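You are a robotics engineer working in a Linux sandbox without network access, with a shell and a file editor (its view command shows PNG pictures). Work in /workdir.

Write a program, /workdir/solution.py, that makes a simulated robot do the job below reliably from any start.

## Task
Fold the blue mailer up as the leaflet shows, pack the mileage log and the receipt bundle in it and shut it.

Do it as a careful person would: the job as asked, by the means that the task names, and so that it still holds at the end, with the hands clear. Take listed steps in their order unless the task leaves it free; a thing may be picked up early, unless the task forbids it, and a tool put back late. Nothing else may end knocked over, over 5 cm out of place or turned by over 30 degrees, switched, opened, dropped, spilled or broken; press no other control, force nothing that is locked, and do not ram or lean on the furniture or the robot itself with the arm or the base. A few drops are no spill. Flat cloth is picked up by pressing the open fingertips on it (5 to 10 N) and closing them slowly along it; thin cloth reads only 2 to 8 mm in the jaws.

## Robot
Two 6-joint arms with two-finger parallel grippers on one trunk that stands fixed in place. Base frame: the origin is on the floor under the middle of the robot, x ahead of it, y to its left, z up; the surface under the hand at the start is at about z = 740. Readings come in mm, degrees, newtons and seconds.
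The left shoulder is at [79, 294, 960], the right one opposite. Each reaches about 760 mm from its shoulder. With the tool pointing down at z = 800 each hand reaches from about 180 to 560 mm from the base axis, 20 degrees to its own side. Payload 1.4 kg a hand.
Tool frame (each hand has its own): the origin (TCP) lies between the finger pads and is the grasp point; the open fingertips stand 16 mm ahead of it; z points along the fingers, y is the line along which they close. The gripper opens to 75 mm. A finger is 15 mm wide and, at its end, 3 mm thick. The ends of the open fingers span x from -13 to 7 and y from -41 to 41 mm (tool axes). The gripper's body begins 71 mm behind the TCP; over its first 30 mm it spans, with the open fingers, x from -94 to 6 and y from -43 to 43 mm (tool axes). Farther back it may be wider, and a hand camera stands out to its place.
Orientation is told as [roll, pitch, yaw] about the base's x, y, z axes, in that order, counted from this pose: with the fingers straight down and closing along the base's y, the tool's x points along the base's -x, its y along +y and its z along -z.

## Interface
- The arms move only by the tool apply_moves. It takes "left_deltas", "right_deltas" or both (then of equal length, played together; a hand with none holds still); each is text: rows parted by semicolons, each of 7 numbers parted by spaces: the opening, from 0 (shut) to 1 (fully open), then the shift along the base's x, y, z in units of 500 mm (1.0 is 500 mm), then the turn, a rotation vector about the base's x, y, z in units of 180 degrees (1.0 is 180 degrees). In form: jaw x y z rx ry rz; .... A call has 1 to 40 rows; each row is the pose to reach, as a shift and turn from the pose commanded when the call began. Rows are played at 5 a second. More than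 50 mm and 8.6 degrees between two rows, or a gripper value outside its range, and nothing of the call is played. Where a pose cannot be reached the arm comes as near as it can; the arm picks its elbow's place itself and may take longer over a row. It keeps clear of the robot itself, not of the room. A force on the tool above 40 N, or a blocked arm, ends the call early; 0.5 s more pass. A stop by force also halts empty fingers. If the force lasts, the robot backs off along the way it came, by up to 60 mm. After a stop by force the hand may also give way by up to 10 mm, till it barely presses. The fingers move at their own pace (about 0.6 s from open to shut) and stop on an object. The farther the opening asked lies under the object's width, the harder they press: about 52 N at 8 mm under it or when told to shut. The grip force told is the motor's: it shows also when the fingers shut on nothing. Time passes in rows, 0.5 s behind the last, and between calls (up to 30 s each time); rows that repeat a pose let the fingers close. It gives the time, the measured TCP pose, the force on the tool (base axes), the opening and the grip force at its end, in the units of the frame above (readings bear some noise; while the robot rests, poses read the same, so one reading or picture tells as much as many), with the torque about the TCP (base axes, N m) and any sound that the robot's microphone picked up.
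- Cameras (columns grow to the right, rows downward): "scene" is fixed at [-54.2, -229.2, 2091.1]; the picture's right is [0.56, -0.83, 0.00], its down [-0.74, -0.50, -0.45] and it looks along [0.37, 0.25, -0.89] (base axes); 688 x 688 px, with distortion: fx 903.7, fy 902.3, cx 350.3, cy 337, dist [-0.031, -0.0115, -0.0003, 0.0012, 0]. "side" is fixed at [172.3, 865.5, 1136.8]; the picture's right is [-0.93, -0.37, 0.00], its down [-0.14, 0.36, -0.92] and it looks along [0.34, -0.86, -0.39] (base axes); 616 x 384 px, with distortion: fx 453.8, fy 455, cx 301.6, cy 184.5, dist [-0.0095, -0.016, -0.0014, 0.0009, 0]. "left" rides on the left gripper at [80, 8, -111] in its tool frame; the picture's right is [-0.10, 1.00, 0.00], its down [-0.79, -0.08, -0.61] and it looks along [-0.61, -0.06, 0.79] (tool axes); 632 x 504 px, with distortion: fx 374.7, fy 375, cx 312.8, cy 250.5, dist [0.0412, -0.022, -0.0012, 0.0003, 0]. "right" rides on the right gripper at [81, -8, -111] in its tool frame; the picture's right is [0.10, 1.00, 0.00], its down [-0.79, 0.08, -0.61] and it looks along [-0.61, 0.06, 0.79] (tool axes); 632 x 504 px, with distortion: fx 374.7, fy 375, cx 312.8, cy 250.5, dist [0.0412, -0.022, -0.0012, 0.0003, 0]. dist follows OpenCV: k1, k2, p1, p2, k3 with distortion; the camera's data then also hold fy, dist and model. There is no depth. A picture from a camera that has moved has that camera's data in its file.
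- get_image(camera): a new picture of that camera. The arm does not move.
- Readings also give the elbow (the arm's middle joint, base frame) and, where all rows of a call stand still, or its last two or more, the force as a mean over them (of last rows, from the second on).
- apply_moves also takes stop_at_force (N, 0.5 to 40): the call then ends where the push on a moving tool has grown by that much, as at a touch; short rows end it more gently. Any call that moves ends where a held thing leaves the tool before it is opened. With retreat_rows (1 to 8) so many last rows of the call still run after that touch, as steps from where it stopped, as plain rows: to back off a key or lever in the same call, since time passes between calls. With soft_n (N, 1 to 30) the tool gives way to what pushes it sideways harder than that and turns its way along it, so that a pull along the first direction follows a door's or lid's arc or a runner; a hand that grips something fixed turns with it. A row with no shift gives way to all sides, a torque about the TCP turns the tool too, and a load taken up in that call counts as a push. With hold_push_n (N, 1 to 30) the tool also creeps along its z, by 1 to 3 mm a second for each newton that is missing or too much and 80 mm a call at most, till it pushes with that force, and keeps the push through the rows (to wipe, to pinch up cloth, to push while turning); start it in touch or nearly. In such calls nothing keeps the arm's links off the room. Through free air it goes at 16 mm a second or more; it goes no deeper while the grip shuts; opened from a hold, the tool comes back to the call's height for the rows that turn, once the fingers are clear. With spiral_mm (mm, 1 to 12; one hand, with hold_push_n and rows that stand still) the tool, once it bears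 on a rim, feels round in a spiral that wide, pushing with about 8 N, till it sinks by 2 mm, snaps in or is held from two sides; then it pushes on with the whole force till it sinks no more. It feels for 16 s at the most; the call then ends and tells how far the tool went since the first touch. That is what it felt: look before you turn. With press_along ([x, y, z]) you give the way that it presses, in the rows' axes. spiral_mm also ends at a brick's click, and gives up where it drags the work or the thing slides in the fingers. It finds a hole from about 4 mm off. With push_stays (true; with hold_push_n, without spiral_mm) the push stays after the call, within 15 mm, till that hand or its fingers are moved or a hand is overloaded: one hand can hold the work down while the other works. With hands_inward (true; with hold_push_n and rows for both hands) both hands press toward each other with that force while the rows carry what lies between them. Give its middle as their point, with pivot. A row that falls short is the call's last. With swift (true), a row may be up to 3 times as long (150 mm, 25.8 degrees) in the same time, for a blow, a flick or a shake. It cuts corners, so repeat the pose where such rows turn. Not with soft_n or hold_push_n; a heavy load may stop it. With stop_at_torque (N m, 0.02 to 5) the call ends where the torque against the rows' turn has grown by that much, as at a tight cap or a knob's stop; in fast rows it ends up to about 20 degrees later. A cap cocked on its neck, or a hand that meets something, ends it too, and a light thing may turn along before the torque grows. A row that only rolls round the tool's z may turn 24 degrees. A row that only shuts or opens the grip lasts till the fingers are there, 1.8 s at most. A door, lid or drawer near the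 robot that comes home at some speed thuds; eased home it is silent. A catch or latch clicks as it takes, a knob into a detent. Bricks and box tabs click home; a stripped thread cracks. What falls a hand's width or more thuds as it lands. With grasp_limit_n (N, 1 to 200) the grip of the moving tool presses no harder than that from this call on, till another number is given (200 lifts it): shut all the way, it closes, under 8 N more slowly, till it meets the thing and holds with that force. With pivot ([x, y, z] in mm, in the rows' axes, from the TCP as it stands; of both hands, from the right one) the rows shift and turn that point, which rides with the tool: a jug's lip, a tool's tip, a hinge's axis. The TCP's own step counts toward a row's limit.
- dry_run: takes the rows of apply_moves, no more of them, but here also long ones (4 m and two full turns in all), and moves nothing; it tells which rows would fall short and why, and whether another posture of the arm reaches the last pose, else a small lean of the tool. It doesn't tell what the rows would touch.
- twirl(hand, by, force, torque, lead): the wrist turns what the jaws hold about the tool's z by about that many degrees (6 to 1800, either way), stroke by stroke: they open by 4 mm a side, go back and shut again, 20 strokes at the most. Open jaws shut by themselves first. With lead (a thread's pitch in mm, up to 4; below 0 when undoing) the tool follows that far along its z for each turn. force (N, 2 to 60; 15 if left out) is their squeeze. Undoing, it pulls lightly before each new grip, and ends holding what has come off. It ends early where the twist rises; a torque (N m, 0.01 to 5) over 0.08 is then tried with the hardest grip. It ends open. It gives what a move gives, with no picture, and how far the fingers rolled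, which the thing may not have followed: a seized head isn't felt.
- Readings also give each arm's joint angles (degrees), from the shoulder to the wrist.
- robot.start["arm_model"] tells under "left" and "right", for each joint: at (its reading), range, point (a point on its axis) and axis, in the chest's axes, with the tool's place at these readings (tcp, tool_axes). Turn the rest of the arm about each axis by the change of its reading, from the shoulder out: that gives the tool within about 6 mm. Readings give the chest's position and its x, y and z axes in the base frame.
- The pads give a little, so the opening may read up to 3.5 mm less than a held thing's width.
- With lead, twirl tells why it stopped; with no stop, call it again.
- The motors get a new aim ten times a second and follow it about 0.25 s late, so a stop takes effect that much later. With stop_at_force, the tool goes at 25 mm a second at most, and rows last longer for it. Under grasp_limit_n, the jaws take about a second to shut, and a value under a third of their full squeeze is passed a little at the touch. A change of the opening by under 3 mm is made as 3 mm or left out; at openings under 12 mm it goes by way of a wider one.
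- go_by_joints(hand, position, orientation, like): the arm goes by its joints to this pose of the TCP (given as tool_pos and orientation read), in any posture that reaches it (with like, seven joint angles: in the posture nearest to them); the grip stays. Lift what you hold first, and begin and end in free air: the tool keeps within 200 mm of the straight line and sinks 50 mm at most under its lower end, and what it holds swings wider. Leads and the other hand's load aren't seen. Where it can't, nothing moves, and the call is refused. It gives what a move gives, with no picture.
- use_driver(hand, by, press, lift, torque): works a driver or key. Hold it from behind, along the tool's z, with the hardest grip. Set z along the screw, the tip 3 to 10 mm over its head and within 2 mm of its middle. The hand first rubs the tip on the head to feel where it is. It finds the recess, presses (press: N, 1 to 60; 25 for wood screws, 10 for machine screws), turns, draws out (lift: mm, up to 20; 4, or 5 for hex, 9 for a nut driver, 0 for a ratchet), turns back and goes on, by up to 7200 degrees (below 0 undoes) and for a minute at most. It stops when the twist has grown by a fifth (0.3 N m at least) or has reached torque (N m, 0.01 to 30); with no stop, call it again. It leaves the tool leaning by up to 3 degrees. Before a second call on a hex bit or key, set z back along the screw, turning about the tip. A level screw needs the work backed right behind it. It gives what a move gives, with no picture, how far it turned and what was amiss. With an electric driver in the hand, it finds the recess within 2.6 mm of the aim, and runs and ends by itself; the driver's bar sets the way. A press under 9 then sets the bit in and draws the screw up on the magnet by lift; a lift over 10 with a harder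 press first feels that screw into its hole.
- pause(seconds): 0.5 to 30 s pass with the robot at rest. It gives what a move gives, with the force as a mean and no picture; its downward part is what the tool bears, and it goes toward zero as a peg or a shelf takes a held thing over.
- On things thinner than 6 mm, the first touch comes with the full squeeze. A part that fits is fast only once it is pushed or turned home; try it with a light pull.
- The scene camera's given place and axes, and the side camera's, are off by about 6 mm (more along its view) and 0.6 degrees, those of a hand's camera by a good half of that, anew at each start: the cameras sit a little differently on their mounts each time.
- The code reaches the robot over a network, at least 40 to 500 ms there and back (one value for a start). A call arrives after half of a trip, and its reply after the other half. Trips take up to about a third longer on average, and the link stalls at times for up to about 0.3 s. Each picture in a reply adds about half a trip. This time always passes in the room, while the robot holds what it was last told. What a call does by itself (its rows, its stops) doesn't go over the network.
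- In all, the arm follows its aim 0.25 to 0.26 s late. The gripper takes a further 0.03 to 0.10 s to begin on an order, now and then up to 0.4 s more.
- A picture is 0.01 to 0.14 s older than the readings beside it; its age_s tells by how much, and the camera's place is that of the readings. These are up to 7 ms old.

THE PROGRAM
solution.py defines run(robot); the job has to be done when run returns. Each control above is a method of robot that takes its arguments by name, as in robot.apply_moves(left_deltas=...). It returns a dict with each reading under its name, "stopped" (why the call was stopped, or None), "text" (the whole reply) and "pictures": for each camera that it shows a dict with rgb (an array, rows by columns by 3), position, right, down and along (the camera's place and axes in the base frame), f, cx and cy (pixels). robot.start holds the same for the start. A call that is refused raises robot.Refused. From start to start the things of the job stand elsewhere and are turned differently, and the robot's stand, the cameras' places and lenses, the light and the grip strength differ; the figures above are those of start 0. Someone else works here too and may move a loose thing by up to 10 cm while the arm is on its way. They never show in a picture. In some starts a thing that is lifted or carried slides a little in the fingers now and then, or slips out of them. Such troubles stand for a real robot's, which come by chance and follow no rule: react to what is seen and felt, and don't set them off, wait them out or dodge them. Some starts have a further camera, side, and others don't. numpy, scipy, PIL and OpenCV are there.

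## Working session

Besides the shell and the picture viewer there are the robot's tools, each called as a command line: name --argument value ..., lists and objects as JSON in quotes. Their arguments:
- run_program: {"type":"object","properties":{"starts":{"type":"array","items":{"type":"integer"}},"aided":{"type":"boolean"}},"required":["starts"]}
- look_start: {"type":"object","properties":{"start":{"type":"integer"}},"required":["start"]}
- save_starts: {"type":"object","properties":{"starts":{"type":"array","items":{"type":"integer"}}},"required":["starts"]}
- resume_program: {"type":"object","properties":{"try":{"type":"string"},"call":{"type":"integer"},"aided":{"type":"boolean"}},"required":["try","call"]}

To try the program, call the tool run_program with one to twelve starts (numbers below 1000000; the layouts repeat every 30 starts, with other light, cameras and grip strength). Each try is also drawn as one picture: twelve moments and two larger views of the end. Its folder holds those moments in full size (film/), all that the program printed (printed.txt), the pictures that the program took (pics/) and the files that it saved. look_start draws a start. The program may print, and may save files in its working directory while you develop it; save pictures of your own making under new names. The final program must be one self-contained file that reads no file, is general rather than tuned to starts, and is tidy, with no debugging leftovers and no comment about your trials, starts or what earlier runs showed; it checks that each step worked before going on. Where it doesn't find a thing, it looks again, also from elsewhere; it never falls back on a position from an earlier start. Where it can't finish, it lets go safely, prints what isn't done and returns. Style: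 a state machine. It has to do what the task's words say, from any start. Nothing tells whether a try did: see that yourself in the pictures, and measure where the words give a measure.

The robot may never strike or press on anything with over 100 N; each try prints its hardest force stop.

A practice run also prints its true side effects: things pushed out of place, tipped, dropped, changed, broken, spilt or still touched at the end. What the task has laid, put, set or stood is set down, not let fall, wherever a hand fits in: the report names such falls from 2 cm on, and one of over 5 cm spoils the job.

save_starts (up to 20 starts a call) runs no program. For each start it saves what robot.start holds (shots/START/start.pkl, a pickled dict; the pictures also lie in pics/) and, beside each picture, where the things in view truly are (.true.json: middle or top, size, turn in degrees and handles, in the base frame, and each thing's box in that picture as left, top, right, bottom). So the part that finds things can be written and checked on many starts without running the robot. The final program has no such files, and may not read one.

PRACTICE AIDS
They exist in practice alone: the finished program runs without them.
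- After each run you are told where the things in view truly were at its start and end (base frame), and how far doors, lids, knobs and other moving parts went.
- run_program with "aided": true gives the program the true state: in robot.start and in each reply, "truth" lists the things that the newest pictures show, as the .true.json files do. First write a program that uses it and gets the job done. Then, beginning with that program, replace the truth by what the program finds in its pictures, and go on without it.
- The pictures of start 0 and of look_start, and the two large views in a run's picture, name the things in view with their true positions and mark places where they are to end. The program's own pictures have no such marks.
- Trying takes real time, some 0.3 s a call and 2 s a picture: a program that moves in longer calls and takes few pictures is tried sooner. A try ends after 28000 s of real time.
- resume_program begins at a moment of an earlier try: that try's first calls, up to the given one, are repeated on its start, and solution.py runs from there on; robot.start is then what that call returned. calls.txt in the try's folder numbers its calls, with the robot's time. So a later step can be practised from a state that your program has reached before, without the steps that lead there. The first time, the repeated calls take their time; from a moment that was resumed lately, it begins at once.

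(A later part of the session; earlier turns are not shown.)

```bash
cd /workdir; cat src/a_geom.py src/b_mailer.py
```

```text
import contextlib
import copy
import functools
import itertools
import math
import re
from collections import namedtuple

import cv2
import numpy as np
from numpy.linalg import inv, norm
from scipy.spatial import ConvexHull
from scipy.spatial.distance import cdist

TABLE = 740.0
HANDS = ('left', 'right')
OTHER = {'left': 'right', 'right': 'left'}
SIDE = {'left': 1, 'right': -1}
EX, EY, EZ = np.eye(3)


class Trouble(Exception):
    """A step did not work out."""


class Lost(Trouble):
    """The mailer is not where it was believed to be."""


# ---------------------------------------------------------------- geometry (mm, degrees)

def sin(a):
    return math.sin(math.radians(a))


def cos(a):
    return math.cos(math.radians(a))


def unit(v):
    v = np.asarray(v, float)
    return v / norm(v, axis=-1, keepdims=True)


def rot(vector):
    return cv2.Rodrigues(np.radians(np.asarray(vector, float)))[0]


def rotvec(R):
    return np.degrees(cv2.Rodrigues(np.ascontiguousarray(R[:3, :3]))[0].ravel())


def frame(R=None, p=None):
    M = np.eye(4)
    if R is not None:
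        M[:3, :3] = R
    if p is not None:
        M[:3, 3] = p
    return M


def about(point, vector):
    R = rot(vector)
    return frame(R, point - R @ point)


def put(M, points):
    return np.asarray(points, float) @ M[:3, :3].T + M[:3, 3]


def between(A, B, s):
    return frame(rot(s * rotvec(B[:3, :3] @ A[:3, :3].T)) @ A[:3, :3], A[:3, 3] + s * (B[:3, 3] - A[:3, 3]))


def blend(table, key):
    """Interpolates between the rows of a table."""
    return np.array([np.interp(key, list(table), column) for column in zip(*table.values())])


def apart(A, B):
    return norm(A[:3, 3] - B[:3, 3]), norm(rotvec(A[:3, :3] @ B[:3, :3].T))


def heading(v):
    return math.degrees(math.atan2(v[1], v[0]))


def flat(x, y, yaw, z=TABLE):
    return frame(rot(EZ * yaw), [x, y, z])


def squared_up(R):
    u, _, vt = np.linalg.svd(R)
    return u @ vt


DOWN = np.diag([-1.0, 1.0, -1.0])


def from_rpy(rpy):
    return rot(EZ * rpy[2]) @ rot(EY * rpy[1]) @ rot(EX * rpy[0]) @ DOWN


def to_rpy(pose):
    R = pose[:3, :3] @ DOWN
    return [heading(R[2, [2, 1]]), -math.degrees(math.asin(R[2, 0])), heading(R[:, 0])]


# ---------------------------------------------------------------- arm

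JOINTS = [0, 1, 3, 4, 5, 6]
SERVO_STIFFNESS = np.array([80, 80, 80, 10, 10, 10.0])  # N m per radian
TIP = np.array([1.0, 0.0, 16.0])


class Arm:
    """Kinematics of one arm as its motors read it."""

    def __init__(self, model, chest):
        self.at = np.array(model['at'], float)[JOINTS]
        self.limits = np.array(model['range'], float)[JOINTS]
        self.points = np.array(model['point'], float)[JOINTS] + chest
        self.axes = unit(np.array(model['axis'], float)[JOINTS])
        self.tool = frame(squared_up(np.array(model['tool_axes'], float).T), np.array(model['tcp']) + chest)

    def chain(self, q):
        """Tool pose, and a point on and the direction of each joint's axis."""
        M, points, axes = np.eye(4), [], []
        for point, axis, turn in zip(self.points, self.axes, q - self.at):
            points.append(put(M, point))
            axes.append(M[:3, :3] @ axis)
            M = M @ about(point, axis * turn)
        return M @ self.tool, np.array(points), np.array(axes)

    def forward(self, q):
        return self.chain(q)[0]

    def solve(self, pose, near):
        """Joint angles for a pose, and what is left of the error."""
        best = self.descend(pose, near)
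        for swing in (-60, 60):
            if best[1] > 0.5:
                best = min(best, self.descend(pose, np.array([near[0], 10, 120, swing, 45, 0])), key=lambda found: found[1])
        return best

    def descend(self, pose, q):
        for _ in range(40):
            M, points, axes = self.chain(q)
            error = np.r_[pose[:3, 3] - M[:3, 3], 200 * np.radians(rotvec(pose[:3, :3] @ M[:3, :3].T))]
            if np.abs(error).max() < 0.03:
                break
            J = np.vstack([np.cross(axes, M[:3, 3] - points).T, 200 * axes.T])
            step = np.degrees(np.linalg.solve(J.T @ J + 25 * np.eye(6), J.T @ error))
            q = np.clip(q + step * min(1, 25 / np.abs(step).max()), *self.limits.T)
        return q, norm(error)

    def spare(self, q):
        """Degrees left to the nearest joint limit."""
        return np.minimum(q - self.limits[:, 0], self.limits[:, 1] - q).min()

    def give(self, q, force, at):
        """How far the soft joints give way while the tool's point `at` pushes with a force."""
        M, points, axes = self.chain(q)
        return np.degrees(np.cross(axes, put(M, at) - points) @ force / 1000 / SERVO_STIFFNESS)


# ---------------------------------------------------------------- mailer
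# Its frame: origin under the middle of the base, x toward the lid, y to the left, z up.

CARD = 3.0
WALL_X, WALL_H = 46.5, 55.0
EAR_Y, OUTER_Y, TOP_Y, INNER_Y, STRIP_END = 79.9, 83.3, 138.3, 145.2, 198.0
LID_X, TUCK_X, WING_Y, SLOT_Y = 101.5, 191.0, 72.0, 76.3

# hinge: a point of the crease; out: the way the panel runs from it; cuts: its cut edges, counterclockwise.
Panel = namedtuple('Panel', 'parent hinge out outline cuts')


def both_sides(half):
    return [(x, -y) for x, y in half[::-1] if y] + half


def build_panels():
    panels = {}

    def add(name, parent, hinge, out, cuts, sx=1, sy=1):
        cuts = [np.array(cut, float)[::sx * sy] * [sx, sy] for cut in cuts[::sx * sy]]
        panels[name] = Panel(parent, np.array([hinge[0] * sx, hinge[1] * sy, CARD / 2]),
                             np.array([out[0] * sx, out[1] * sy, 0.0]), np.vstack(cuts), cuts)

    def corners(*points):
        return [[p] for p in points]

    add('base', None, (0, 0), (1, 0),
        corners((WALL_X, -OUTER_Y), (WALL_X, OUTER_Y), (-WALL_X, OUTER_Y), (-WALL_X, -OUTER_Y)))
    rim = both_sides([(90.7, 0), (91.5, 4.2), (93.8, 7.8), (97.3, 10.1), (101.5, 11), (101.5, EAR_Y)])
    add('front wall', 'base', (WALL_X, 0), (1, 0), [[(WALL_X, -EAR_Y)], rim, [(WALL_X, EAR_Y)]], sx=-1)
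    add('back wall', 'base', (WALL_X, 0), (1, 0),
        corners((WALL_X, -EAR_Y), (LID_X, -EAR_Y), (LID_X, EAR_Y), (WALL_X, EAR_Y)))
    add('lid', 'back wall', (LID_X, 0), (1, 0),
        corners((LID_X, -WING_Y), (TUCK_X, -WING_Y), (TUCK_X, WING_Y), (LID_X, WING_Y)))
    add('tuck flap', 'lid', (TUCK_X, 0), (1, 0),
        [both_sides([(241, 43), (238.7, 53), (233.5, 60.5), (226, 65.4), (217, 67), (TUCK_X, 67)])])
    ear = [(99.3, EAR_Y), (98.6, 97), (84, 122), (54, 122), (50, 118), (50, EAR_Y)]
    wing = [(185.3, WING_Y), (170, 117.5), (143, 117.5), (135, 112.5), (128, 107.5), (121, 101.8), (115.5, 96.3),
            (111, 90.5), (107.8, 85.5), (105.6, 79), (104.8, WING_Y)]
    for hand, s in SIDE.items():
        add(hand + ' front ear', 'front wall', (0, EAR_Y), (0, 1), [ear], sx=-1, sy=s)
        add(hand + ' back ear', 'back wall', (0, EAR_Y), (0, 1), [ear], sy=s)
        add(hand + ' lid wing', 'lid', (0, WING_Y), (0, 1), [wing], sy=s)
        add(hand + ' outer wall', 'base', (0, OUTER_Y), (0, 1),
            [[(48, OUTER_Y), (48, TOP_Y)], [(-48, TOP_Y), (-48, OUTER_Y)]], sy=s)
        add(hand + ' wall top', hand + ' outer wall', (0, TOP_Y), (0, 1),
            [[(44, TOP_Y), (44, INNER_Y)], [(-44, INNER_Y), (-44, TOP_Y)]], sy=s)
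        add(hand + ' inner wall', hand + ' wall top', (0, INNER_Y), (0, 1),
            [[(44, INNER_Y), (41, STRIP_END), (11, STRIP_END)], [(-11, STRIP_END), (-41, STRIP_END), (-44, INNER_Y)]],
            sy=s)
    return panels


PANELS = build_panels()
NAMES = list(PANELS)
CREASES = NAMES[1:]


def lineage(name):
    return [] if name == 'base' else lineage(PANELS[name].parent) + [name]


def unfolded(angles):
    """Each panel's pose in the mailer's frame, given the fold angles by name."""
    poses = {'base': np.eye(4)}
    for name in CREASES:
        panel = PANELS[name]
        poses[name] = poses[panel.parent] @ about(panel.hinge, np.cross(panel.out, EZ) * angles.get(name, 0))
    return poses


def edge_samples():
    """Points along all edges of the flat blank's panels: panel number, place, outward direction, whether it is a cut."""
    slots = [np.array([(-11, -2.5), (-11, 2.5), (11, 2.5), (11, -2.5), (-11, -2.5)]) + [0, s * SLOT_Y] for s in (1, -1)]
    lines = [('base', slot, True) for slot in slots]
    for name in CREASES:
        panel = PANELS[name]
        lines += [(name, cut, True) for cut in panel.cuts]
        lines += [(name, panel.outline[[-1, 0]], False), (panel.parent, panel.outline[[0, -1]], False)]
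    samples = []
    for name, line, cut in lines:
        for a, b in zip(line, line[1:]):
            n = max(1, int(norm(b - a) / (4 if cut else 8)))
            samples += [(NAMES.index(name), [*(a + (b - a) * (i + 0.5) / n), CARD / 2], np.cross([*unit(b - a), 0], EZ), cut)
                        for i in range(n)]
    return map(np.array, zip(*samples))


def panel_map():
    """The flat blank at two pixels a millimetre, each pixel holding its panel's number (255 outside)."""
    image = np.full((1000, 1000), 255, np.uint8)
    for k, name in enumerate(NAMES):
        cv2.fillPoly(image, [np.round((PANELS[name].outline + 250) * 2).astype(np.int32)], k)
    return image


EDGE_PANEL, EDGE_PLACE, EDGE_OUT, EDGE_CUT = edge_samples()
PANEL_MAP = panel_map()
CARRIED = np.array([[crease in lineage(name) for crease in CREASES] for name in NAMES], int)


def panel_at(points):
    index = np.clip(np.round((points[..., :2] + 250) * 2), 0, 999).astype(int)
    return PANEL_MAP[index[..., 1], index[..., 0]]


def first_hit(poses, eye, targets):
    """For rays from the eye: the share of the way to each target at which they meet a panel, and which."""
    share, which = np.full(len(targets), np.inf), np.full(len(targets), -1)
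    for k, name in enumerate(NAMES):
        back = inv(poses[name])
        start, way = put(back, eye), (targets - eye) @ back[:3, :3].T
        s = (CARD / 2 - start[2]) / np.where(np.abs(way[:, 2]) < 1e-6, 1e-6, way[:, 2])
        hit = (s > 0) & (s < share) & (panel_at(start + way * s[:, None]) == k)
        share[hit], which[hit] = s[hit], k
    return share, which


def face_samples(step=10):
    places = np.mgrid[-100:241:step, -195:196:step].reshape(2, -1).T.astype(float)
    places = places[panel_at(places) != 255]
    rim = np.flatnonzero(EDGE_CUT)[::2]
    return np.r_[panel_at(places), EDGE_PANEL[rim]], np.vstack([np.c_[places, [CARD / 2] * len(places)], EDGE_PLACE[rim]])


FACE_PANEL, FACE_PLACE = face_samples()


def card_points(angles):
    """Points all over the card, in the mailer's frame."""
    poses = np.array(list(unfolded(angles).values()))[FACE_PANEL]
    return np.einsum('nij,nj->ni', poses[:, :3, :3], FACE_PLACE) + poses[:, :3, 3]


def fold_axes(name, angle):
    """At a fold angle: the way the panel runs from its crease and the way it folds, in its parent's frame."""
    out = PANELS[name].out
    return out * cos(angle) + EZ * sin(angle), EZ * cos(angle) - out * sin(angle)


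def crease_moment(name, angle):
    """N mm that it takes to fold a crease this far."""
    length = {'wall': 160 if 'outer' not in name and 'inner' not in name else 92, 'lid': 144, 'flap': 134, 'ear': 49,
              'wing': 80, 'top': 88}[name.split()[-1]]
    return 1.3 * length * max(0, min(1, angle / 15))
```

```bash
cd /workdir; cat src/c_vision.py src/c_witems.py
```

```text
# ---------------------------------------------------------------- pictures

class Picture:
    def __init__(self, name, data):
        self.name, self.rgb = name, np.asarray(data['rgb'])
        self.pose = frame(squared_up(np.array([data['right'], data['down'], data['along']], float).T), data['position'])
        self.focal = np.array([data['f'], data.get('fy', data['f'])], float)
        self.centre = np.array([data['cx'], data['cy']], float)
        self.dist = np.array(data.get('dist', [0] * 5), float)
        r, g, b = np.moveaxis(self.rgb.astype(np.float32), 2, 0)
        light = 2 * b + g + r
        self.blue = cv2.GaussianBlur((2 * b - g - r - 0.04 * light) / (cv2.GaussianBlur(light, (0, 0), 3) + 40),
                                     (0, 0), 0.7)
        self.hidden = np.zeros(self.blue.shape, np.uint8)
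        self.joints = self.mount = self.width = None

    def project(self, points):
        """Pixels of points given in the camera's own axes."""
        z = np.maximum(points[..., 2], 1e-3)
        x, y = points[..., 0] / z, points[..., 1] / z
        k1, k2, p1, p2, k3 = self.dist
        r2 = np.minimum(x * x + y * y, 2.0)
        g = 1 + r2 * (k1 + r2 * (k2 + r2 * k3))
        return self.centre + self.focal * np.stack([x * g + 2 * p1 * x * y + p2 * (r2 + 2 * x * x),
                                                    y * g + 2 * p2 * x * y + p1 * (r2 + 2 * y * y)], -1)

    def shows(self, pixels, margin=4):
        h, w = self.blue.shape
        inside = np.all((pixels > margin) & (pixels < [w - 1 - margin, h - 1 - margin]), -1)
        index = np.clip(pixels, 0, [w - 1, h - 1]).astype(int)
        return inside & (self.hidden[index[..., 1], index[..., 0]] == 0)

    def hide(self, hulls, grow=15):
        """Marks what lies behind convex bodies, given in the camera's axes."""
        mask = np.zeros_like(self.hidden)
        for hull in hulls:
            hull = hull[hull[:, 2] > 5]
            if len(hull):
                cv2.fillConvexPoly(mask, cv2.convexHull(np.clip(self.project(hull), -3e3, 3e3).astype(np.int32)), 1)
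        self.hidden |= cv2.dilate(mask, np.ones((grow, grow), np.uint8))


def sample(image, pixels):
    pixels = pixels.astype(np.float32)
    return cv2.remap(image, pixels[..., 0], pixels[..., 1], cv2.INTER_LINEAR, borderMode=cv2.BORDER_REPLICATE)


def edge_response(image, pixels, normals, radius):
    """How much the image falls off across each edge at offsets from -radius to radius, and its value beyond."""
    offsets = np.arange(-radius - 2, radius + 3.0)
    line = pixels[:, None] + normals[:, None] * offsets[:, None]
    along = (normals[:, ::-1] * [-2, 2])[:, None]
    profile = (sample(image, line - along) + sample(image, line) + sample(image, line + along)) / 3
    beyond = (profile[:, 3:-1] + profile[:, 4:]) / 2
    return (profile[:, :-4] + profile[:, 1:-3]) / 2 - beyond, np.minimum(profile[:, 3:-1], profile[:, 4:])


def find_edges(image, pixels, normals, radii):
    """Offset of the best step from blue to not blue along each normal, and whether there is one."""
    radius = int(radii.max()) + 1
    step, beyond = edge_response(image, pixels, normals, radius)
    far = np.arange(-radius, radius + 1) / radii[:, None]
    score = np.where((np.abs(far) <= 1) & (beyond < 0.16), np.minimum(step, 0.3) * (1 - 0.5 * far ** 2), 0)
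    score[:, 1:-1] *= (step[:, 1:-1] >= step[:, :-2]) & (step[:, 1:-1] >= step[:, 2:])
    best, rows = score[:, 1:-1].argmax(1) + 1, np.arange(len(pixels))
    a, b, c = step[rows, best - 1], step[rows, best], step[rows, best + 1]
    return best - radius + np.clip(0.5 * (a - c) / np.minimum(a - 2 * b + c, -1e-6), -1, 1), score[rows, best] > 0.05


def hand_hulls(width):
    """The fingers, their carriage, the motor and the camera as convex bodies in the tool's frame."""
    finger = [(6, 0, 16), (6, 2, 16), (-5, 0, 16), (-5, 2, 16), (6, 0, -58), (6, 24, -58), (-70, 0, -45), (-70, 18, -45),
              (-94, 0, -60), (-94, 24, -60)]

    def block(xs, ys, zs):
        return np.array([(x, y, z) for x in xs for y in ys for z in zs], float)

    half = max(43, width / 2 + 24)
    return [(np.array(finger, float) + [0, width / 2, 0]) * [1, s, 1] for s in (1, -1)] + [
        block((6, -94), (-half, half), (-58, -82)), block((-12, -76), (-32, 32), (-82, -200)),
        block((-12, 96), (-18, 18), (-98, -130))]


def find_fingertips(picture, camera):
    """Pairs of a fingertip (tool's frame) and its pixel, found by the finger's outline."""
    light = cv2.GaussianBlur(np.log(picture.rgb[..., 1:].astype(np.float32).sum(2) + 40), (0, 0), 0.8)
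    found, back = [], inv(camera)
    shifts = np.stack(np.meshgrid(np.arange(-18, 18.1, 0.5), np.arange(-18, 18.1, 0.5)), -1).reshape(-1, 2)
    for s in (1, -1):
        corners = np.array([(5.5, 6.8, -7), (5.5, 1.7, 16), (5.5, 0, 16), (-4.5, 0, 16), (-19, 0, 1)])
        corners = (corners + [0, picture.width / 2, 0]) * [1, s, 1]
        outline = picture.project(put(back, corners))
        score = 0
        for a, b, n in zip(outline, outline[1:], (8, 3, 4, 4)):
            normal = unit((b - a)[::-1] * [-s, s])
            at = shifts[:, None] + a + (b - a) * ((np.arange(n) + 0.5) / n)[:, None]
            score = score + np.clip(sample(light, at + 1.2 * normal) - sample(light, at - 1.2 * normal), -0.1, 0.6).sum(1)
        if score.max() > 3.5:
            found.append((corners[2], outline[2] + shifts[score.argmax()]))
    return found


def find_outline(picture, camera, angles, middle, reach):
    """The best place on the table for the mailer's outline on the blue in a picture, within reach of a point."""
    xs, ys = np.add.outer(middle[:2], [-reach, reach])
    step, pad = 4.0, 64
    grid = np.stack(np.meshgrid(np.arange(xs[0] - pad * step, xs[1] + pad * step + 1, step),
                                np.arange(ys[0] - pad * step, ys[1] + pad * step + 1, step), indexing='ij'), -1)
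    seen = put(inv(camera), np.dstack([grid, np.full(grid.shape[:2], TABLE + CARD)]))
    pixels = picture.project(seen)
    r, g, b = np.moveaxis(sample(cv2.GaussianBlur(picture.rgb, (0, 0), 1), pixels).astype(np.float32), 2, 0)
    known = picture.shows(pixels) & (seen[..., 2] > 20)
    blue = known & (sample(picture.blue, pixels) > 0.14) & (b > 50)
    green = known & ~blue & (g > r + 0.08 * g) & (g > 0.93 * b) & (g > 30)
    best, eye = (-np.inf, None), camera[:3, 3]
    for yaw in range(-69, 70, 3):
        inside = np.zeros((2 * pad + 1, 2 * pad + 1), np.uint8)
        for name, pose in unfolded(angles).items():
            corners = put(flat(*middle[:2], yaw) @ pose, np.insert(PANELS[name].outline, 2, CARD, 1))
            shadow = eye + (corners - eye) * (TABLE + CARD - eye[2]) / (corners[:, 2:] - eye[2]) - middle
            cv2.fillPoly(inside, [np.round(shadow[:, 1::-1] / step + pad).astype(np.int32)], 1)
        rim = cv2.dilate(inside, np.ones((9, 9), np.uint8)) - inside
        score = cv2.matchTemplate(blue.astype(np.float32) - green, inside.astype(np.float32) - rim, cv2.TM_CCORR)
        i, j = np.unravel_index(score.argmax(), score.shape)
        if score[i, j] / inside.sum() > best[0]:
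            best = (score[i, j] / inside.sum(), flat(xs[0] + i * step, ys[0] + j * step, yaw))
    return best[1]


def find_lid(picture, seen_from, angles):
    """The lid angle that best explains the blue that stands out beyond the outline of the shut mailer."""
    def covered(lid):
        mask = np.zeros_like(picture.hidden)
        for name, pose in unfolded({**angles, 'lid': lid}).items():
            corners = put(seen_from @ pose, np.insert(PANELS[name].outline, 2, CARD / 2, 1))
            cv2.fillPoly(mask, [picture.project(corners).round().astype(np.int32)], 1)
        return mask

    beyond = (cv2.dilate(covered(90), np.ones((9, 9), np.uint8)) | picture.hidden) == 0
    votes = np.where(picture.blue > 0.14, 1, -1) * beyond
    return max(range(90, -1, -3), key=lambda lid: np.sum(votes * covered(lid)) - 25 * (lid < 90))


# ---------------------------------------------------------------- what the robot believes

Edges = namedtuple('Edges', 'panel world pixels normals gradient')


class Sighting(namedtuple('Sighting', 'due met')):
    def worth(self):
        return self.met - 0.5 * (self.due - self.met)

    def share(self):
        return self.met / max(self.due, 1)

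    def fails(self):
        return self.met < 0.45 * self.due - 8


class Belief:
    """A Kalman filter over the arms' and cameras' errors, the mailer's place and its fold angles."""

    OFFSETS = {'left': slice(0, 6), 'right': slice(15, 21)}
    FOOT = {'left': slice(6, 9), 'right': slice(21, 24)}
    MOUNT = {'left': slice(9, 15), 'right': slice(24, 30), 'scene': slice(30, 36)}
    PLACE, FOLDS = slice(36, 42), slice(42, 42 + len(CREASES))

    def __init__(self, arms):
        self.arms = arms
        per_arm = [2.2] * 6 + [3] * 3 + [3, 3, 8] + [0.3] * 3
        spread = np.array(per_arm * 2 + [6, 6, 18, 0.5, 0.5, 0.5] + [1] * 6 + [0.1] * len(CREASES))
        self.x, self.cov = np.zeros(len(spread)), np.diag(spread ** 2.0)
        self.anchor, self.root, self.last_joints = np.eye(4), 'base', {}
        self.slack = np.full(len(CREASES), 0.1)  # by how much each fold may change unseen

    def copy(self):
        twin = copy.copy(self)
        twin.x, twin.cov, twin.slack = self.x.copy(), self.cov.copy(), self.slack.copy()
        return twin

    def root_pose(self):
        change = self.x[self.PLACE]
        return frame(rot(change[3:]) @ self.anchor[:3, :3], self.anchor[:3, 3] + change[:3])

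    def mailer(self):
        return self.root_pose() @ inv(unfolded(self.angles())[self.root])

    def put_root(self, pose, spread=None):
        self.anchor, self.x[self.PLACE] = pose, 0
        if spread is not None:
            self.cov[self.PLACE], self.cov[:, self.PLACE] = 0, 0
            self.loosen(self.PLACE, spread)

    def hang_from(self, name):
        """From now on the other panels' places follow from this one's."""
        self.put_root(self.mailer() @ unfolded(self.angles())[name])
        self.root = name

    def lay_mailer(self, shift, turn, pose=None):
        """The mailer lies on the table, about where it was believed to be."""
        pose, self.root = self.mailer() if pose is None else pose, 'base'
        self.put_root(flat(*pose[:2, 3], heading(pose[:3, 0])), [shift, shift, 0.05, 0.05, 0.05, turn])

    def angles(self):
        return dict(zip(CREASES, self.x[self.FOLDS]))

    def angle(self, name):
        return self.x[self.FOLDS][CREASES.index(name)]

    def expect(self, name, angle, spread):
        i = self.FOLDS.start + CREASES.index(name)
        self.x[i], self.cov[i], self.cov[:, i] = angle, 0, 0
        self.cov[i, i], self.slack[CREASES.index(name)] = spread ** 2, spread

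    def loosen(self, part, spread):
        self.cov[part, part] += np.diag(np.square(spread))

    def tool(self, hand, joints):
        return frame(p=self.x[self.FOOT[hand]]) @ self.arms[hand].forward(joints + self.x[self.OFFSETS[hand]])

    def joints_for(self, hand, pose, near):
        offsets = self.x[self.OFFSETS[hand]]
        q, error = self.arms[hand].solve(frame(p=-self.x[self.FOOT[hand]]) @ pose, near + offsets)
        return q - offsets, error

    def mount_error(self, name):
        error = self.x[self.MOUNT[name]]
        return frame(rot(error[3:]), error[:3])

    def camera(self, picture):
        if picture.name in HANDS:
            return self.tool(picture.name, picture.joints) @ picture.mount @ self.mount_error(picture.name)
        return picture.pose @ self.mount_error(picture.name)

    def update(self, J, residual, noise):
        gain = self.cov @ J.T @ inv(J @ self.cov @ J.T + np.eye(len(J)) * noise ** 2)
        self.x = self.x + gain @ residual
        self.cov = self.cov - gain @ J @ self.cov

    def see_fingertips(self, picture):
        part = self.MOUNT[picture.name]
        for tip, pixel in find_fingertips(picture, picture.mount @ self.mount_error(picture.name)):
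            def shown(error):
                return picture.project(put(inv(picture.mount @ frame(rot(error[3:]), error[:3])), tip))
            J, error = np.zeros((2, len(self.x))), self.x[part]
            J[:, part] = np.array([(shown(error + 0.01 * e) - shown(error)) / 0.01 for e in np.eye(6)]).T
            miss = pixel - shown(error)
            if miss @ inv(J @ self.cov @ J.T + np.eye(2)) @ miss < 16:
                self.update(J, miss, 1.0)

    def edges(self, picture, camera, mailer, angles):
        """The edges that should show as the end of a blue face."""
        poses = {name: mailer @ pose for name, pose in unfolded(angles).items()}
        stack, eye = np.array([poses[name] for name in NAMES])[EDGE_PANEL], camera[:3, 3]
        middle = np.einsum('nij,nj->ni', stack[:, :3, :3], EDGE_PLACE) + stack[:, :3, 3]
        out = np.einsum('nij,nj->ni', stack[:, :3, :3], EDGE_OUT)
        sight = unit(eye - middle)
        facing = np.sum(stack[:, :3, 2] * sight, 1)
        face = stack[:, :3, 2] * np.sign(facing)[:, None]
        rounded = unit(np.cross(sight, np.cross(out, face)))
        world, back = middle + np.where(EDGE_CUT[:, None], face, rounded) * CARD / 2, inv(camera)
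        local = put(back, world)
        pixels = picture.project(local)
        motion = np.stack([picture.project(local + 0.1 * back[:3, k]) - pixels for k in range(3)], -1) / 0.1
        along = np.einsum('nij,nj->ni', motion, np.cross(face, out))
        normals = unit(along[:, ::-1] * [-1, 1] + 1e-9)
        gradient = np.einsum('ni,nij->nj', normals, motion)
        sign = np.sign(np.sum(gradient * out, 1))[:, None]
        normals, gradient = normals * sign, gradient * sign
        cut_shows = EDGE_CUT & (-CARD * np.sum(gradient * face, 1) > 2)
        clear = first_hit(poses, eye, middle - 1.5 * out)[1] == EDGE_PANEL
        share, _ = first_hit(poses, eye, world + np.where(EDGE_CUT[:, None], 4 * unit(gradient), 0))
        ok = clear & (np.isinf(share) | cut_shows & (share > 1.02)) & (np.abs(facing) > 0.15)
        ok &= (local[:, 2] > 30) & picture.shows(pixels)
        return Edges(EDGE_PANEL[ok], world[ok], pixels[ok], normals[ok], gradient[ok]), poses

    def edge_jacobian(self, picture, camera, edges, poses):
        """How far each edge moves along its normal, in pixels, with each part of the state."""
        J = np.zeros((len(edges.panel), len(self.x)))

        def turning(points, axes):
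            return np.radians(np.einsum('nk,njk->nj', edges.gradient, np.cross(axes, edges.world[:, None] - points)))

        J[:, self.MOUNT[picture.name]] = -np.c_[edges.gradient @ camera[:3, :3], turning(camera[:3, 3], camera[:3, :3].T)]
        if picture.name in HANDS:
            _, points, axes = self.arms[picture.name].chain(picture.joints + self.x[self.OFFSETS[picture.name]])
            J[:, self.OFFSETS[picture.name]] = -turning(points, axes)
            J[:, self.FOOT[picture.name]] = -edges.gradient
        J[:, self.PLACE] = np.c_[edges.gradient, turning(poses[self.root][:3, 3], np.eye(3))]
        hinges = np.array([put(poses[name], PANELS[name].hinge) for name in CREASES])
        axes = np.array([poses[name][:3, :3] @ np.cross(PANELS[name].out, EZ) for name in CREASES])
        J[:, self.FOLDS] = turning(hinges, axes) * (CARRIED[edges.panel] - CARRIED[NAMES.index(self.root)])
        return J

    def fit(self, picture, reach):
        """Fits the mailer's edges to a picture. Returns how many edge points were due and how many were met."""
        if picture.name in HANDS:
            moved = np.abs(picture.joints - self.last_joints.get(picture.name, picture.joints))
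            self.loosen(self.OFFSETS[picture.name], 0.04 + 0.15 * np.tanh(moved / 15))
            self.last_joints = {**self.last_joints, picture.name: picture.joints}
        prior, weight = self.x, inv(self.cov)
        for limit in reach * np.array([1, 0.8, 0.6, 0.45, 0.3, 0.2, 0.15, 0.1, 0.1]):
            camera = self.camera(picture)
            edges, poses = self.edges(picture, camera, self.mailer(), self.angles())
            if len(edges.panel) < 10:
                self.x = prior
                return Sighting(0, 0)
            J = self.edge_jacobian(picture, camera, edges, poses)
            radii = np.clip(2.5 * np.sqrt(np.sum(J @ self.cov * J, 1)), 4, max(limit, 4))
            offsets, found = find_edges(picture.blue, edges.pixels, edges.normals, radii)
            found &= picture.shows(edges.pixels + offsets[:, None] * edges.normals)
            step, scale = np.zeros(len(prior)), np.maximum(1, radii / 5)
            for _ in range(4):
                w = found / (1 + ((offsets - J @ step) / scale) ** 2) / (1.5 * scale) ** 2
                cov = inv(weight + J.T @ (J * w[:, None]))
                step = cov @ (J.T @ (w * offsets) + weight @ (prior - self.x))
            self.x = self.x + step
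        self.cov = (cov + cov.T) / 2
        self.put_root(self.root_pose())
        return Sighting(len(found), np.sum(found & (np.abs(offsets - J @ step) < 2)))

    def rivals(self, guesses):
        """This belief, some in which everything has shifted, and one for each guess at a fold angle."""
        yield self.copy()
        aloft = self.mailer()[2, 3] > TABLE + 5
        for shift, guess in [(5, None)] + [(3, guess) for guess in guesses] + [(14, None)]:
            rival = self.copy()
            rival.loosen(self.PLACE, shift * np.array([1, 1, aloft, 0.6 * aloft, 0.6 * aloft, 0.6]))
            rival.loosen(self.FOLDS, self.slack)
            if guess:
                rival.expect(*guess, 7)
            yield rival

    def after(self, picture, reach, guesses=()):
        """The belief that explains a picture best, and how well it does."""
        self.loosen(self.FOLDS, self.slack / 4)
        best, best_seen = None, None
        for rival in self.rivals(guesses):
            seen = rival.fit(picture, reach if best is None else 1.4 * reach)
            if best is None or seen.worth() > best_seen.worth() + 3 + 0.04 * seen.due:
                best, best_seen = rival, seen
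            if not guesses and seen.met >= 0.85 * seen.due:
                break
        return best, best_seen


# ---------------------------------------------------------------- the things to pack

THICK, TRAY = 16.0, 4.0
BRIGHT, GREEN, YELLOW = np.array([[1, 1, 1], [-3, 3, 0], [3, 0, -3]]) / 3
# least, least_packed: how well the marks must show outside and inside the mailer.
# marks: (a colour that falls off across a line of the top face, by about how much, a point, the way across, half its length)
# tint: how much a pixel has of the colour that is its own; patches: where and how much of it the top face has.
Item = namedtuple('Item', 'name breadth least least_packed marks tint patches')
ITEMS = [
    Item('mileage log', 52, 0.43, 0.28,
         [(GREEN, 0.35, (u, s * 26), (0, s), 16) for u in (-39, -6, 27) for s in (1, -1)]
         + [(GREEN, 0.35, (u, v), (np.sign(u), 0), 11) for u in (-56, 44) for v in (-13, 13)]
         + [(BRIGHT, 0.3, (u, 0), (np.sign(50 - u), 0), 22) for u in (44, 56)],
         lambda r, g, b: g - np.maximum(r, b), [((-56, 44), (-26, 26), 1), ((-41, 41), (-15, -7), 0.4), ((-14, 14), (7, 16), 0.4)]),
    Item('receipt bundle', 50, 0.55, 0.62,
         [(BRIGHT, 0.3, (u, s * 25), (0, s), 16) for u in (-33, 33) for s in (1, -1)]
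         + [(BRIGHT, 0.3, (s * 50, v), (s, 0), 11) for v in (-13, 13) for s in (1, -1)]
         + [(YELLOW, 0.2, (s * 16, v), (s, 0), 11) for v in (-13, 13) for s in (1, -1)],
         lambda r, g, b: np.minimum(r, g) - b, [((-16, 16), (-25, 25), 1)])]


def find_item(picture, camera, item, middle, reach, top):
    """Best pose of an item's underside near a place, and how well its marks show there (1 at best)."""
    step, border = max(2, reach / 80), 70
    n, m = int((reach + border) / step), int(border / step)
    offsets = np.stack(np.meshgrid(*[np.arange(-n, n + 1) * step] * 2, [0], indexing='ij'), -1)[:, :, 0]
    seen = put(inv(camera), offsets + [*middle[:2], top])
    pixels = picture.project(seen)
    view = np.log(sample(cv2.GaussianBlur(picture.rgb, (0, 0), 0.8), pixels).astype(np.float32) + 12)
    view = np.dstack([view, picture.shows(pixels) & (seen[..., 2] > 20)]).astype(np.float32)
    best = (-np.inf, None)
    for yaw in range(0, 360, 4):
        turned = cv2.warpAffine(view, cv2.getRotationMatrix2D((n, n), -yaw, 1), view.shape[:2])
        score, means = 0, {}
        for colour, fall, point, across, half in item.marks:
            size = tuple(int((7 if c else 2 * half) / step) | 1 for c in across[::-1])
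            if size not in means:
                means[size] = cv2.blur(turned, size)
            inner, outer = (means[size][m + i:i - m, m + j:j - m] for i, j in
                            np.round((np.array(point) + np.outer([-4, 4], across)) / step).astype(int))
            known = np.minimum(inner[..., 3], outer[..., 3]) > 0.9
            shown = np.tanh((inner - outer)[..., :3] @ colour.astype(np.float32) / fall)
            score = score + known * np.clip(2.5 * shown - 0.6, -0.8, shown.clip(0)) / len(item.marks)
        i, j = np.unravel_index(score.argmax(), score.shape)
        if score[i, j] > best[0]:
            best = (score[i, j], flat(*middle[:2], yaw, top - THICK) @ frame(p=offsets[i + m, j + m]))
    return best[1], best[0]


def centre_item(picture, camera, item, pose):
    """Slides a pose along the item till the colours of its top face fit best."""
    u, v = np.meshgrid(np.arange(-85.0, 86), np.arange(-20.0, 21))
    pixels = picture.project(put(inv(camera) @ pose, np.dstack([u, v, np.full(u.shape, THICK)])))
    tint = item.tint(*np.moveaxis(np.log(sample(picture.rgb, pixels).astype(np.float32) + 12), 2, 0))
    known = picture.shows(pixels)
    tint = np.clip(2 * tint / max(np.percentile(tint * known, 92), 0.15) - 0.7, 0, 1)

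    def misfit(guess):
        shift, end = guess
        face = np.zeros(u.shape)
        for (u0, u1), (v0, v1), share in item.patches:
            face[(u0 <= end * (u - shift)) & (end * (u - shift) < u1) & (v0 <= end * v) & (end * v < v1)] = share
        return np.sum(known * (tint - face) ** 2)

    return pose @ frame(p=min(itertools.product(range(-25, 26), (1, -1)), key=misfit)[0] * EX)
```

```bash
cd /workdir; cat src/d_rig.py
```

```text
# ---------------------------------------------------------------- the robot

FULL_WIDTH = 75.0
# pose: where the tool truly is to be; width: the opening in mm; loads: pairs of a force that it exerts and where.
Way = namedtuple('Way', 'pose width loads', defaults=(None, ()))
# What the motors are told.
Order = namedtuple('Order', 'pose width joints')


def rows_between(a, b, step, turn):
    count = max(1, math.ceil(max(np.max(np.divide(apart(a[hand].pose, b[hand].pose), [step, turn])) for hand in a) - 1e-6))
    return [{hand: Order(between(a[hand].pose, b[hand].pose, s), *(u + s * (v - u) for u, v in zip(a[hand][1:], b[hand][1:])))
             for hand in a} for s in np.arange(1, count + 1) / count]


def row_text(start, order):
    shift, turn = order.pose[:3, 3] - start.pose[:3, 3], rotvec(order.pose[:3, :3] @ start.pose[:3, :3].T)
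    return ' '.join(f'{v:.6f}' for v in (np.clip(order.width / FULL_WIDTH, 0, 1), *shift / 500, *turn / 180))


def aim(place, z, x=None, y=None, at=TIP):
    """Tool pose with its point `at` on a place, pointing along z, its x or y as near as can be to the one given."""
    z = unit(z)
    y = unit(np.cross(z, x if y is None else np.cross(y, z)))
    R = np.array([np.cross(y, z), y, z]).T
    return frame(R, np.asarray(place, float) - R @ at)


def lean(tilt, toward, camera):
    """A hand with the fingers down and its camera toward one heading, then tilted toward another."""
    upright = aim([0, 0, 0], -EZ, x=[cos(camera), sin(camera), 0])[:3, :3]
    return rot(tilt * np.array([-sin(toward), cos(toward), 0])) @ upright


def pad(finger, width):
    """The end of one finger's pad in the tool's frame."""
    return TIP + [0, finger * width / 2, 0]


def shifted(way, by):
    return way._replace(pose=frame(p=by) @ way.pose, loads=())


def raised(way, height):
    return shifted(way, height * EZ)


def drawn_back(way, length):
    return shifted(way, -length * way.pose[:3, 2])


def pressing(way, force):
    return way._replace(loads=[(np.asarray(force, float), TIP)])


def thrusting(way, force):
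    return pressing(way, force * way.pose[:3, 2])


def grid(*ranges, step=20):
    axes = [np.linspace(a, b, 1 + math.ceil((b - a) / step)) for a, b in ranges]
    return np.stack(np.meshgrid(*axes), -1).reshape(-1, len(ranges))


TRUNK = np.vstack([grid((160, 160), (-440, 440), (790, 850)), grid((60, 160), (-440, 440), (850, 850))])


@functools.cache
def hand_planes(width):
    return [np.unique(ConvexHull(hull).equations.round(4), axis=0) for hull in hand_hulls(width)]


@functools.cache
def hand_points(width):
    return np.vstack([a + (b - a) * s for hull in hand_hulls(width) for a in hull for b in hull
                      for s in (0, 0.25, 0.5)]).round()[::2]


@functools.cache
def finger_points(width):
    return np.vstack([np.linspace(a, b, 50) for hull in hand_hulls(width)[:2] for a, b in itertools.combinations(hull, 2)])


def hand_gap(pose, width, points):
    """How far a hand stays from a cloud of points."""
    local = put(inv(pose), points)
    local = local[np.abs(local - [0, 0, -90]).max(1) < 190]
    return min((local @ planes[:, :3].T + planes[:, 3]).max(1).min(initial=90) for planes in hand_planes(round(width)))


class Rig:
    """Moves the hands to true poses and keeps the belief up to date."""

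    def __init__(self, robot):
        self.robot, self.reading = robot, robot.start
        chest = np.array(robot.start['chest position'], float).round()
        self.arms = {hand: Arm(robot.start['arm_model'][hand], chest) for hand in HANDS}
        self.belief = Belief(self.arms)
        self.holder = None  # the hand that grips the mailer
        self.hold = None  # the method that gave it its hold
        self.held = None  # where the mailer is in that hand, unless it stands on the table
        self.load = None  # what the right hand has picked up to pack
        self.room = np.zeros((0, 3))  # points of what stands behind the work
        self.clicks, self.clicks_before, self.put_in = 0, {}, set()
        self.told = {hand: Order(self.read_pose(hand), FULL_WIDTH, self.joints(hand)) for hand in HANDS}
        self.goal = {hand: Way(self.tool(hand), FULL_WIDTH) for hand in HANDS}
        self.astray = set(HANDS)  # hands whose commanded pose is only roughly known

    def listen(self, reply):
        self.clicks += sum(line.count('click') for line in reply['text'].splitlines() if line.startswith('heard'))
        return reply

    def read_pose(self, hand):
        return frame(from_rpy(self.reading[hand + '_orientation']), self.reading[hand + '_tool_pos'])

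    def joints(self, hand):
        return self.arms[hand].solve(self.read_pose(hand), np.array(self.reading[hand + '_joint angles'])[JOINTS])[0]

    def width(self, hand):
        return self.reading[hand + '_width']

    def tool(self, hand):
        return self.belief.tool(hand, self.joints(hand))

    def order_for(self, hand, way, last):
        """What to command so that the soft arm comes to lie as the way asks."""
        q, error = self.belief.joints_for(hand, way.pose, last.joints)
        if error > 2 or self.arms[hand].spare(q) < 1:
            raise Trouble(f'the {hand} hand cannot reach {way.pose[:3, 3].round()}')
        q = q + sum(self.arms[hand].give(q, force, at) for force, at in way.loads)
        return Order(self.arms[hand].forward(q), last.width if way.width is None else way.width, q)

    def move(self, step=12, turn=5, hold=0, **paths):
        """Takes one hand or both through lists of ways, by at most `step` mm and `turn` degrees a row."""
        orders = [{hand: self.told[hand] for hand in paths}]
        for i in range(max(map(len, paths.values()))):
            orders.append({hand: self.order_for(hand, ways[min(i, len(ways) - 1)], orders[-1][hand])
                           for hand, ways in paths.items()})
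        for hand, ways in paths.items():
            self.goal[hand] = ways[-1]._replace(width=orders[-1][hand].width)
        rows = [row for a, b in zip(orders, orders[1:]) for row in rows_between(a, b, step, turn)] + orders[-1:] * hold
        hitches = 0
        while rows:
            played, why = self.play(rows[:40])
            rows = rows[played:]
            if why:
                hitches += 1
                trouble = self.trouble_with(why, paths, hitches)
                if trouble:
                    self.goal.update({hand: Way(self.tool(hand), self.told[hand].width) for hand in paths})
                    raise trouble
                for hand in set(HANDS) - set(paths):
                    if self.goal[hand].loads:
                        self.move(**{hand: [self.goal[hand]]})
                rows = rows_between({hand: self.told[hand] for hand in paths}, rows[0], 12, 5) + rows[1:]

    def trouble_with(self, why, moving, hitches):
        """Nothing is amiss if card slid out of fingers that only push it, or if the resting hand felt a jolt."""
        named = re.search(r'\((\w+) hand\)', why)
        hand, slipped = named and named[1], 'left the tool' in why
        if slipped and self.load and hand == 'right':
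            self.load = None
            return Trouble('the load slipped out of the fingers')
        if slipped and hand == self.holder:
            self.carry_with(None)
            return Lost('the mailer slipped out of the fingers')
        if hitches > 8 or not slipped and hand in (None, *moving):
            return Trouble(f'a move was cut short: {why}')

    def play(self, rows):
        """One call. Returns how many rows are done and why it stopped, if it did."""
        rest = {hand: self.measured(hand) for hand in HANDS}
        self.reading = self.listen(self.robot.apply_moves(**{
            hand + '_deltas': ';'.join(row_text(self.told[hand], row[hand]) for row in rows) for hand in rows[0]}))
        self.told.update(rows[-1])
        if self.held is not None:
            self.belief.put_root(self.tool(self.holder) @ self.held)
        why, done = self.reading['stopped'], len(rows)
        if why:
            # A stop sets the aim of both hands to where they are.
            row = re.search(r'row (\d+)', why)
            done = min(done, int(row[1]) if row else 1) - 1
            self.told.update({hand: self.measured(hand)._replace(width=rows[done][hand].width) if hand in rows[0]
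                              else rest[hand] for hand in HANDS})
            self.astray = set(HANDS)
        elif 'out of reach' in self.reading['text']:
            self.astray |= set(rows[0])
            short = re.findall(r'short by ([\d.]+) mm and ([\d.]+) deg', self.reading['text'])
            why = None if short and np.array(short, float).max() < 6 else 'out of reach'
        return done, why

    def measured(self, hand):
        return Order(self.read_pose(hand), self.told[hand].width, self.joints(hand))

    def reaches(self, hand, way, spare=3):
        q, error = self.belief.joints_for(hand, way.pose, self.told[hand].joints)
        return error < 0.5 and self.arms[hand].spare(q) > spare and hand_gap(self.arms[hand].forward(q), way.width or 0, TRUNK) > 25

    def arm_points(self, hand, q):
        """Points along the forearm and the wrist."""
        joints = self.arms[hand].chain(q + self.belief.x[Belief.OFFSETS[hand]])[1]
        return np.vstack([np.linspace(joints[2], joints[3], 7), joints[4:]])

    def arm_hulls(self, hand):
        joints = self.arms[hand].chain(self.joints(hand) + self.belief.x[Belief.OFFSETS[hand]])[1]
        ball = unit([v for v in itertools.product((-1, 0, 1), repeat=3) if any(v)])
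        return [np.vstack([a + 45 * ball, b + 45 * ball]) for a, b in zip(joints, joints[1:])]

    def route_gap(self, hand, route, width, things):
        """The least room that hand and arm have on the way, leaving out where it begins and ends."""
        other = OTHER[hand]
        beside = put(self.tool(other), hand_points(round(self.told[other].width)))
        other_arm, gaps = self.arm_points(other, self.told[other].joints), []
        for q in route:
            pose, arm = self.belief.tool(hand, q), self.arm_points(hand, q)
            gaps.append(min(hand_gap(pose, width, things), hand_gap(self.arms[hand].forward(q), width, TRUNK) - 16,
                            hand_gap(pose, width, beside) - 14, hand_gap(pose, width, other_arm) - 55,
                            put(pose, hand_points(round(width)))[:, 2].min() - TABLE,
                            cdist(arm, things).min() - 45, cdist(arm, beside).min() - 55, cdist(arm, other_arm).min() - 100))
        return np.min(np.array(gaps) - np.minimum(0, np.minimum(gaps[0], gaps[-1]) - 16))

    def card(self):
        return put(self.belief.mailer(), card_points(self.belief.angles()))

    def route(self, hand, way):
        """Ways through the air that take an empty hand there, round whatever is in between."""
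        here = self.goal[hand]._replace(loads=())
        way = way._replace(width=here.width if way.width is None else way.width, loads=())
        things = np.vstack([self.card(), self.room])
        outward = [0, SIDE[hand], 0.6]
        detours = [lambda w: w, lambda w: drawn_back(w, 70), lambda w: raised(w, 90),
                   lambda w: shifted(drawn_back(w, 40), np.multiply(outward, 100)), lambda w: raised(drawn_back(w, 70), 130)]
        pairs = sorted(itertools.product(range(len(detours)), repeat=2), key=sum)
        best = (-np.inf, None)
        for stops in ([[detours[a](here), detours[b](way)] for a, b in pairs]
                      + [[detours[a](here), self.parked(hand), detours[b](way)] for a, b in pairs]):
            route = [self.told[hand].joints]
            try:
                for stop in stops + [way]:
                    q = self.order_for(hand, stop, Order(None, 0, route[-1])).joints
                    route += list(np.linspace(route[-1], q, 1 + math.ceil(np.abs(q - route[-1]).max() / 5 - 0.01))[1:])
            except Trouble:
                continue
            gap = self.route_gap(hand, route, max(here.width, way.width), things)
            if gap > best[0]:
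                best = (gap, route)
            if gap > 14:
                break
        return [Way(self.belief.tool(hand, q), way.width) for q in best[1][1:]] + [way] if best[0] > 0 else []

    def go(self, hand, way):
        route = self.route(hand, way)
        if not route:
            raise Trouble(f'the {hand} hand finds no clear way to {way.pose[:3, 3].round()}')
        self.move(step=40, turn=8, **{hand: route})

    def go_any(self, hand, ways):
        """Goes to the first of the ways that can be reached."""
        for way in ways:
            if self.reaches(hand, way) and self.route(hand, way):
                return self.go(hand, way)
        raise Trouble(f'the {hand} hand finds no clear way to {ways[0].pose[:3, 3].round()}')

    def parked(self, hand):
        return Way(frame(lean(0, 0, 180 + SIDE[hand] * 30), [270, SIDE[hand] * 430, 950]))

    def park(self, *hands):
        for hand in hands:
            self.go(hand, self.parked(hand))
            if hand in self.astray:
                pose, _, q = self.told[hand]
                self.reading = self.robot.go_by_joints(hand=hand, position=pose[:3, 3].tolist(), orientation=to_rpy(pose),
                                                       like=np.insert(q, 2, 0).tolist())
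                self.astray.discard(hand)

    def at(self, place, R, width=None, point=TIP):
        """A way given in the mailer's frame."""
        return Way(self.belief.mailer() @ frame(R, np.asarray(place, float) - R @ point), width)

    def against(self, name, angle, spot, R, gap=0, angles=None):
        """The way in which shut fingers, turned as R in the mailer's frame, push a panel to an angle from outside.
        The spot is a point of the panel as it lies flat."""
        panel = unfolded({**self.belief.angles(), **(angles or {}), name: angle})[name]
        pose = frame(R, put(panel, [*spot, 0]) - R @ TIP)
        points = put(inv(panel) @ pose, finger_points(0))
        points = points[(panel_at(points) == NAMES.index(name)) & (points[:, 2] < 30)]
        first = points[points[:, 2].argmax()]
        pose = self.belief.mailer() @ frame(p=-panel[:3, 2] * (first[2] + gap)) @ pose
        lever = (first - PANELS[name].hinge) @ PANELS[name].out
        force = self.belief.mailer()[:3, :3] @ panel[:3, 2] * crease_moment(name, angle) / lever
        return Way(pose, 0, [] if gap else [(force, TIP)])

    def carry(self, *poses, **pace):
        """Takes the held mailer through poses."""
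        self.move(**pace, **{self.holder: [Way(pose @ inv(self.held)) for pose in poses]})

    def look(self, camera, guesses=(), reach=25):
        self.belief, seen = self.belief.after(self.picture(camera), reach, guesses)
        if seen.fails():
            raise Lost(f'the {camera} camera does not show the mailer where it should be')
        if self.held is not None:
            self.carry_with(self.holder)
        return seen

    def measure(self, camera, name, *angles):
        """Looks how far a crease is folded, with some angles in mind."""
        self.look(camera, [(name, angle) for angle in angles])

    def wait(self, seconds):
        self.reading = self.listen(self.robot.pause(seconds=seconds))

    def grip(self, hand, width):
        self.move(hold=3, **{hand: [self.goal[hand]._replace(width=width)]})

    def pinch(self, hand, least=1):
        self.grip(hand, 0)
        if self.width(hand) < least:
            raise Lost(f'the {hand} fingers have shut on nothing')

    def relax(self, hand):
        self.move(hold=1, **{hand: [self.goal[hand]._replace(loads=())]})

    def carry_with(self, hand, panel=None):
        self.belief.hang_from(panel or self.belief.root)
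        self.holder, self.held = hand, inv(self.tool(hand)) @ self.belief.root_pose() if hand else None

    def picture(self, camera):
        picture = Picture(camera, self.listen(self.robot.get_image(camera=camera))['pictures'][camera])
        if camera in HANDS:
            picture.mount = inv(self.read_pose(camera)) @ picture.pose
            picture.joints, picture.width = self.joints(camera), self.width(camera)
        back = inv(self.belief.camera(picture))
        for hand in HANDS:
            hulls = hand_hulls(self.width(hand))[:3 if hand == camera else None]
            picture.hide([put(back @ self.tool(hand), hull) for hull in hulls], 15 if camera in HANDS else 7)
        picture.hide([put(back, TRUNK)], 21 if camera in HANDS else 3)
        if camera == 'scene':
            picture.hide([put(back, hull) for hand in HANDS for hull in self.arm_hulls(hand)], 3)
        return picture
```

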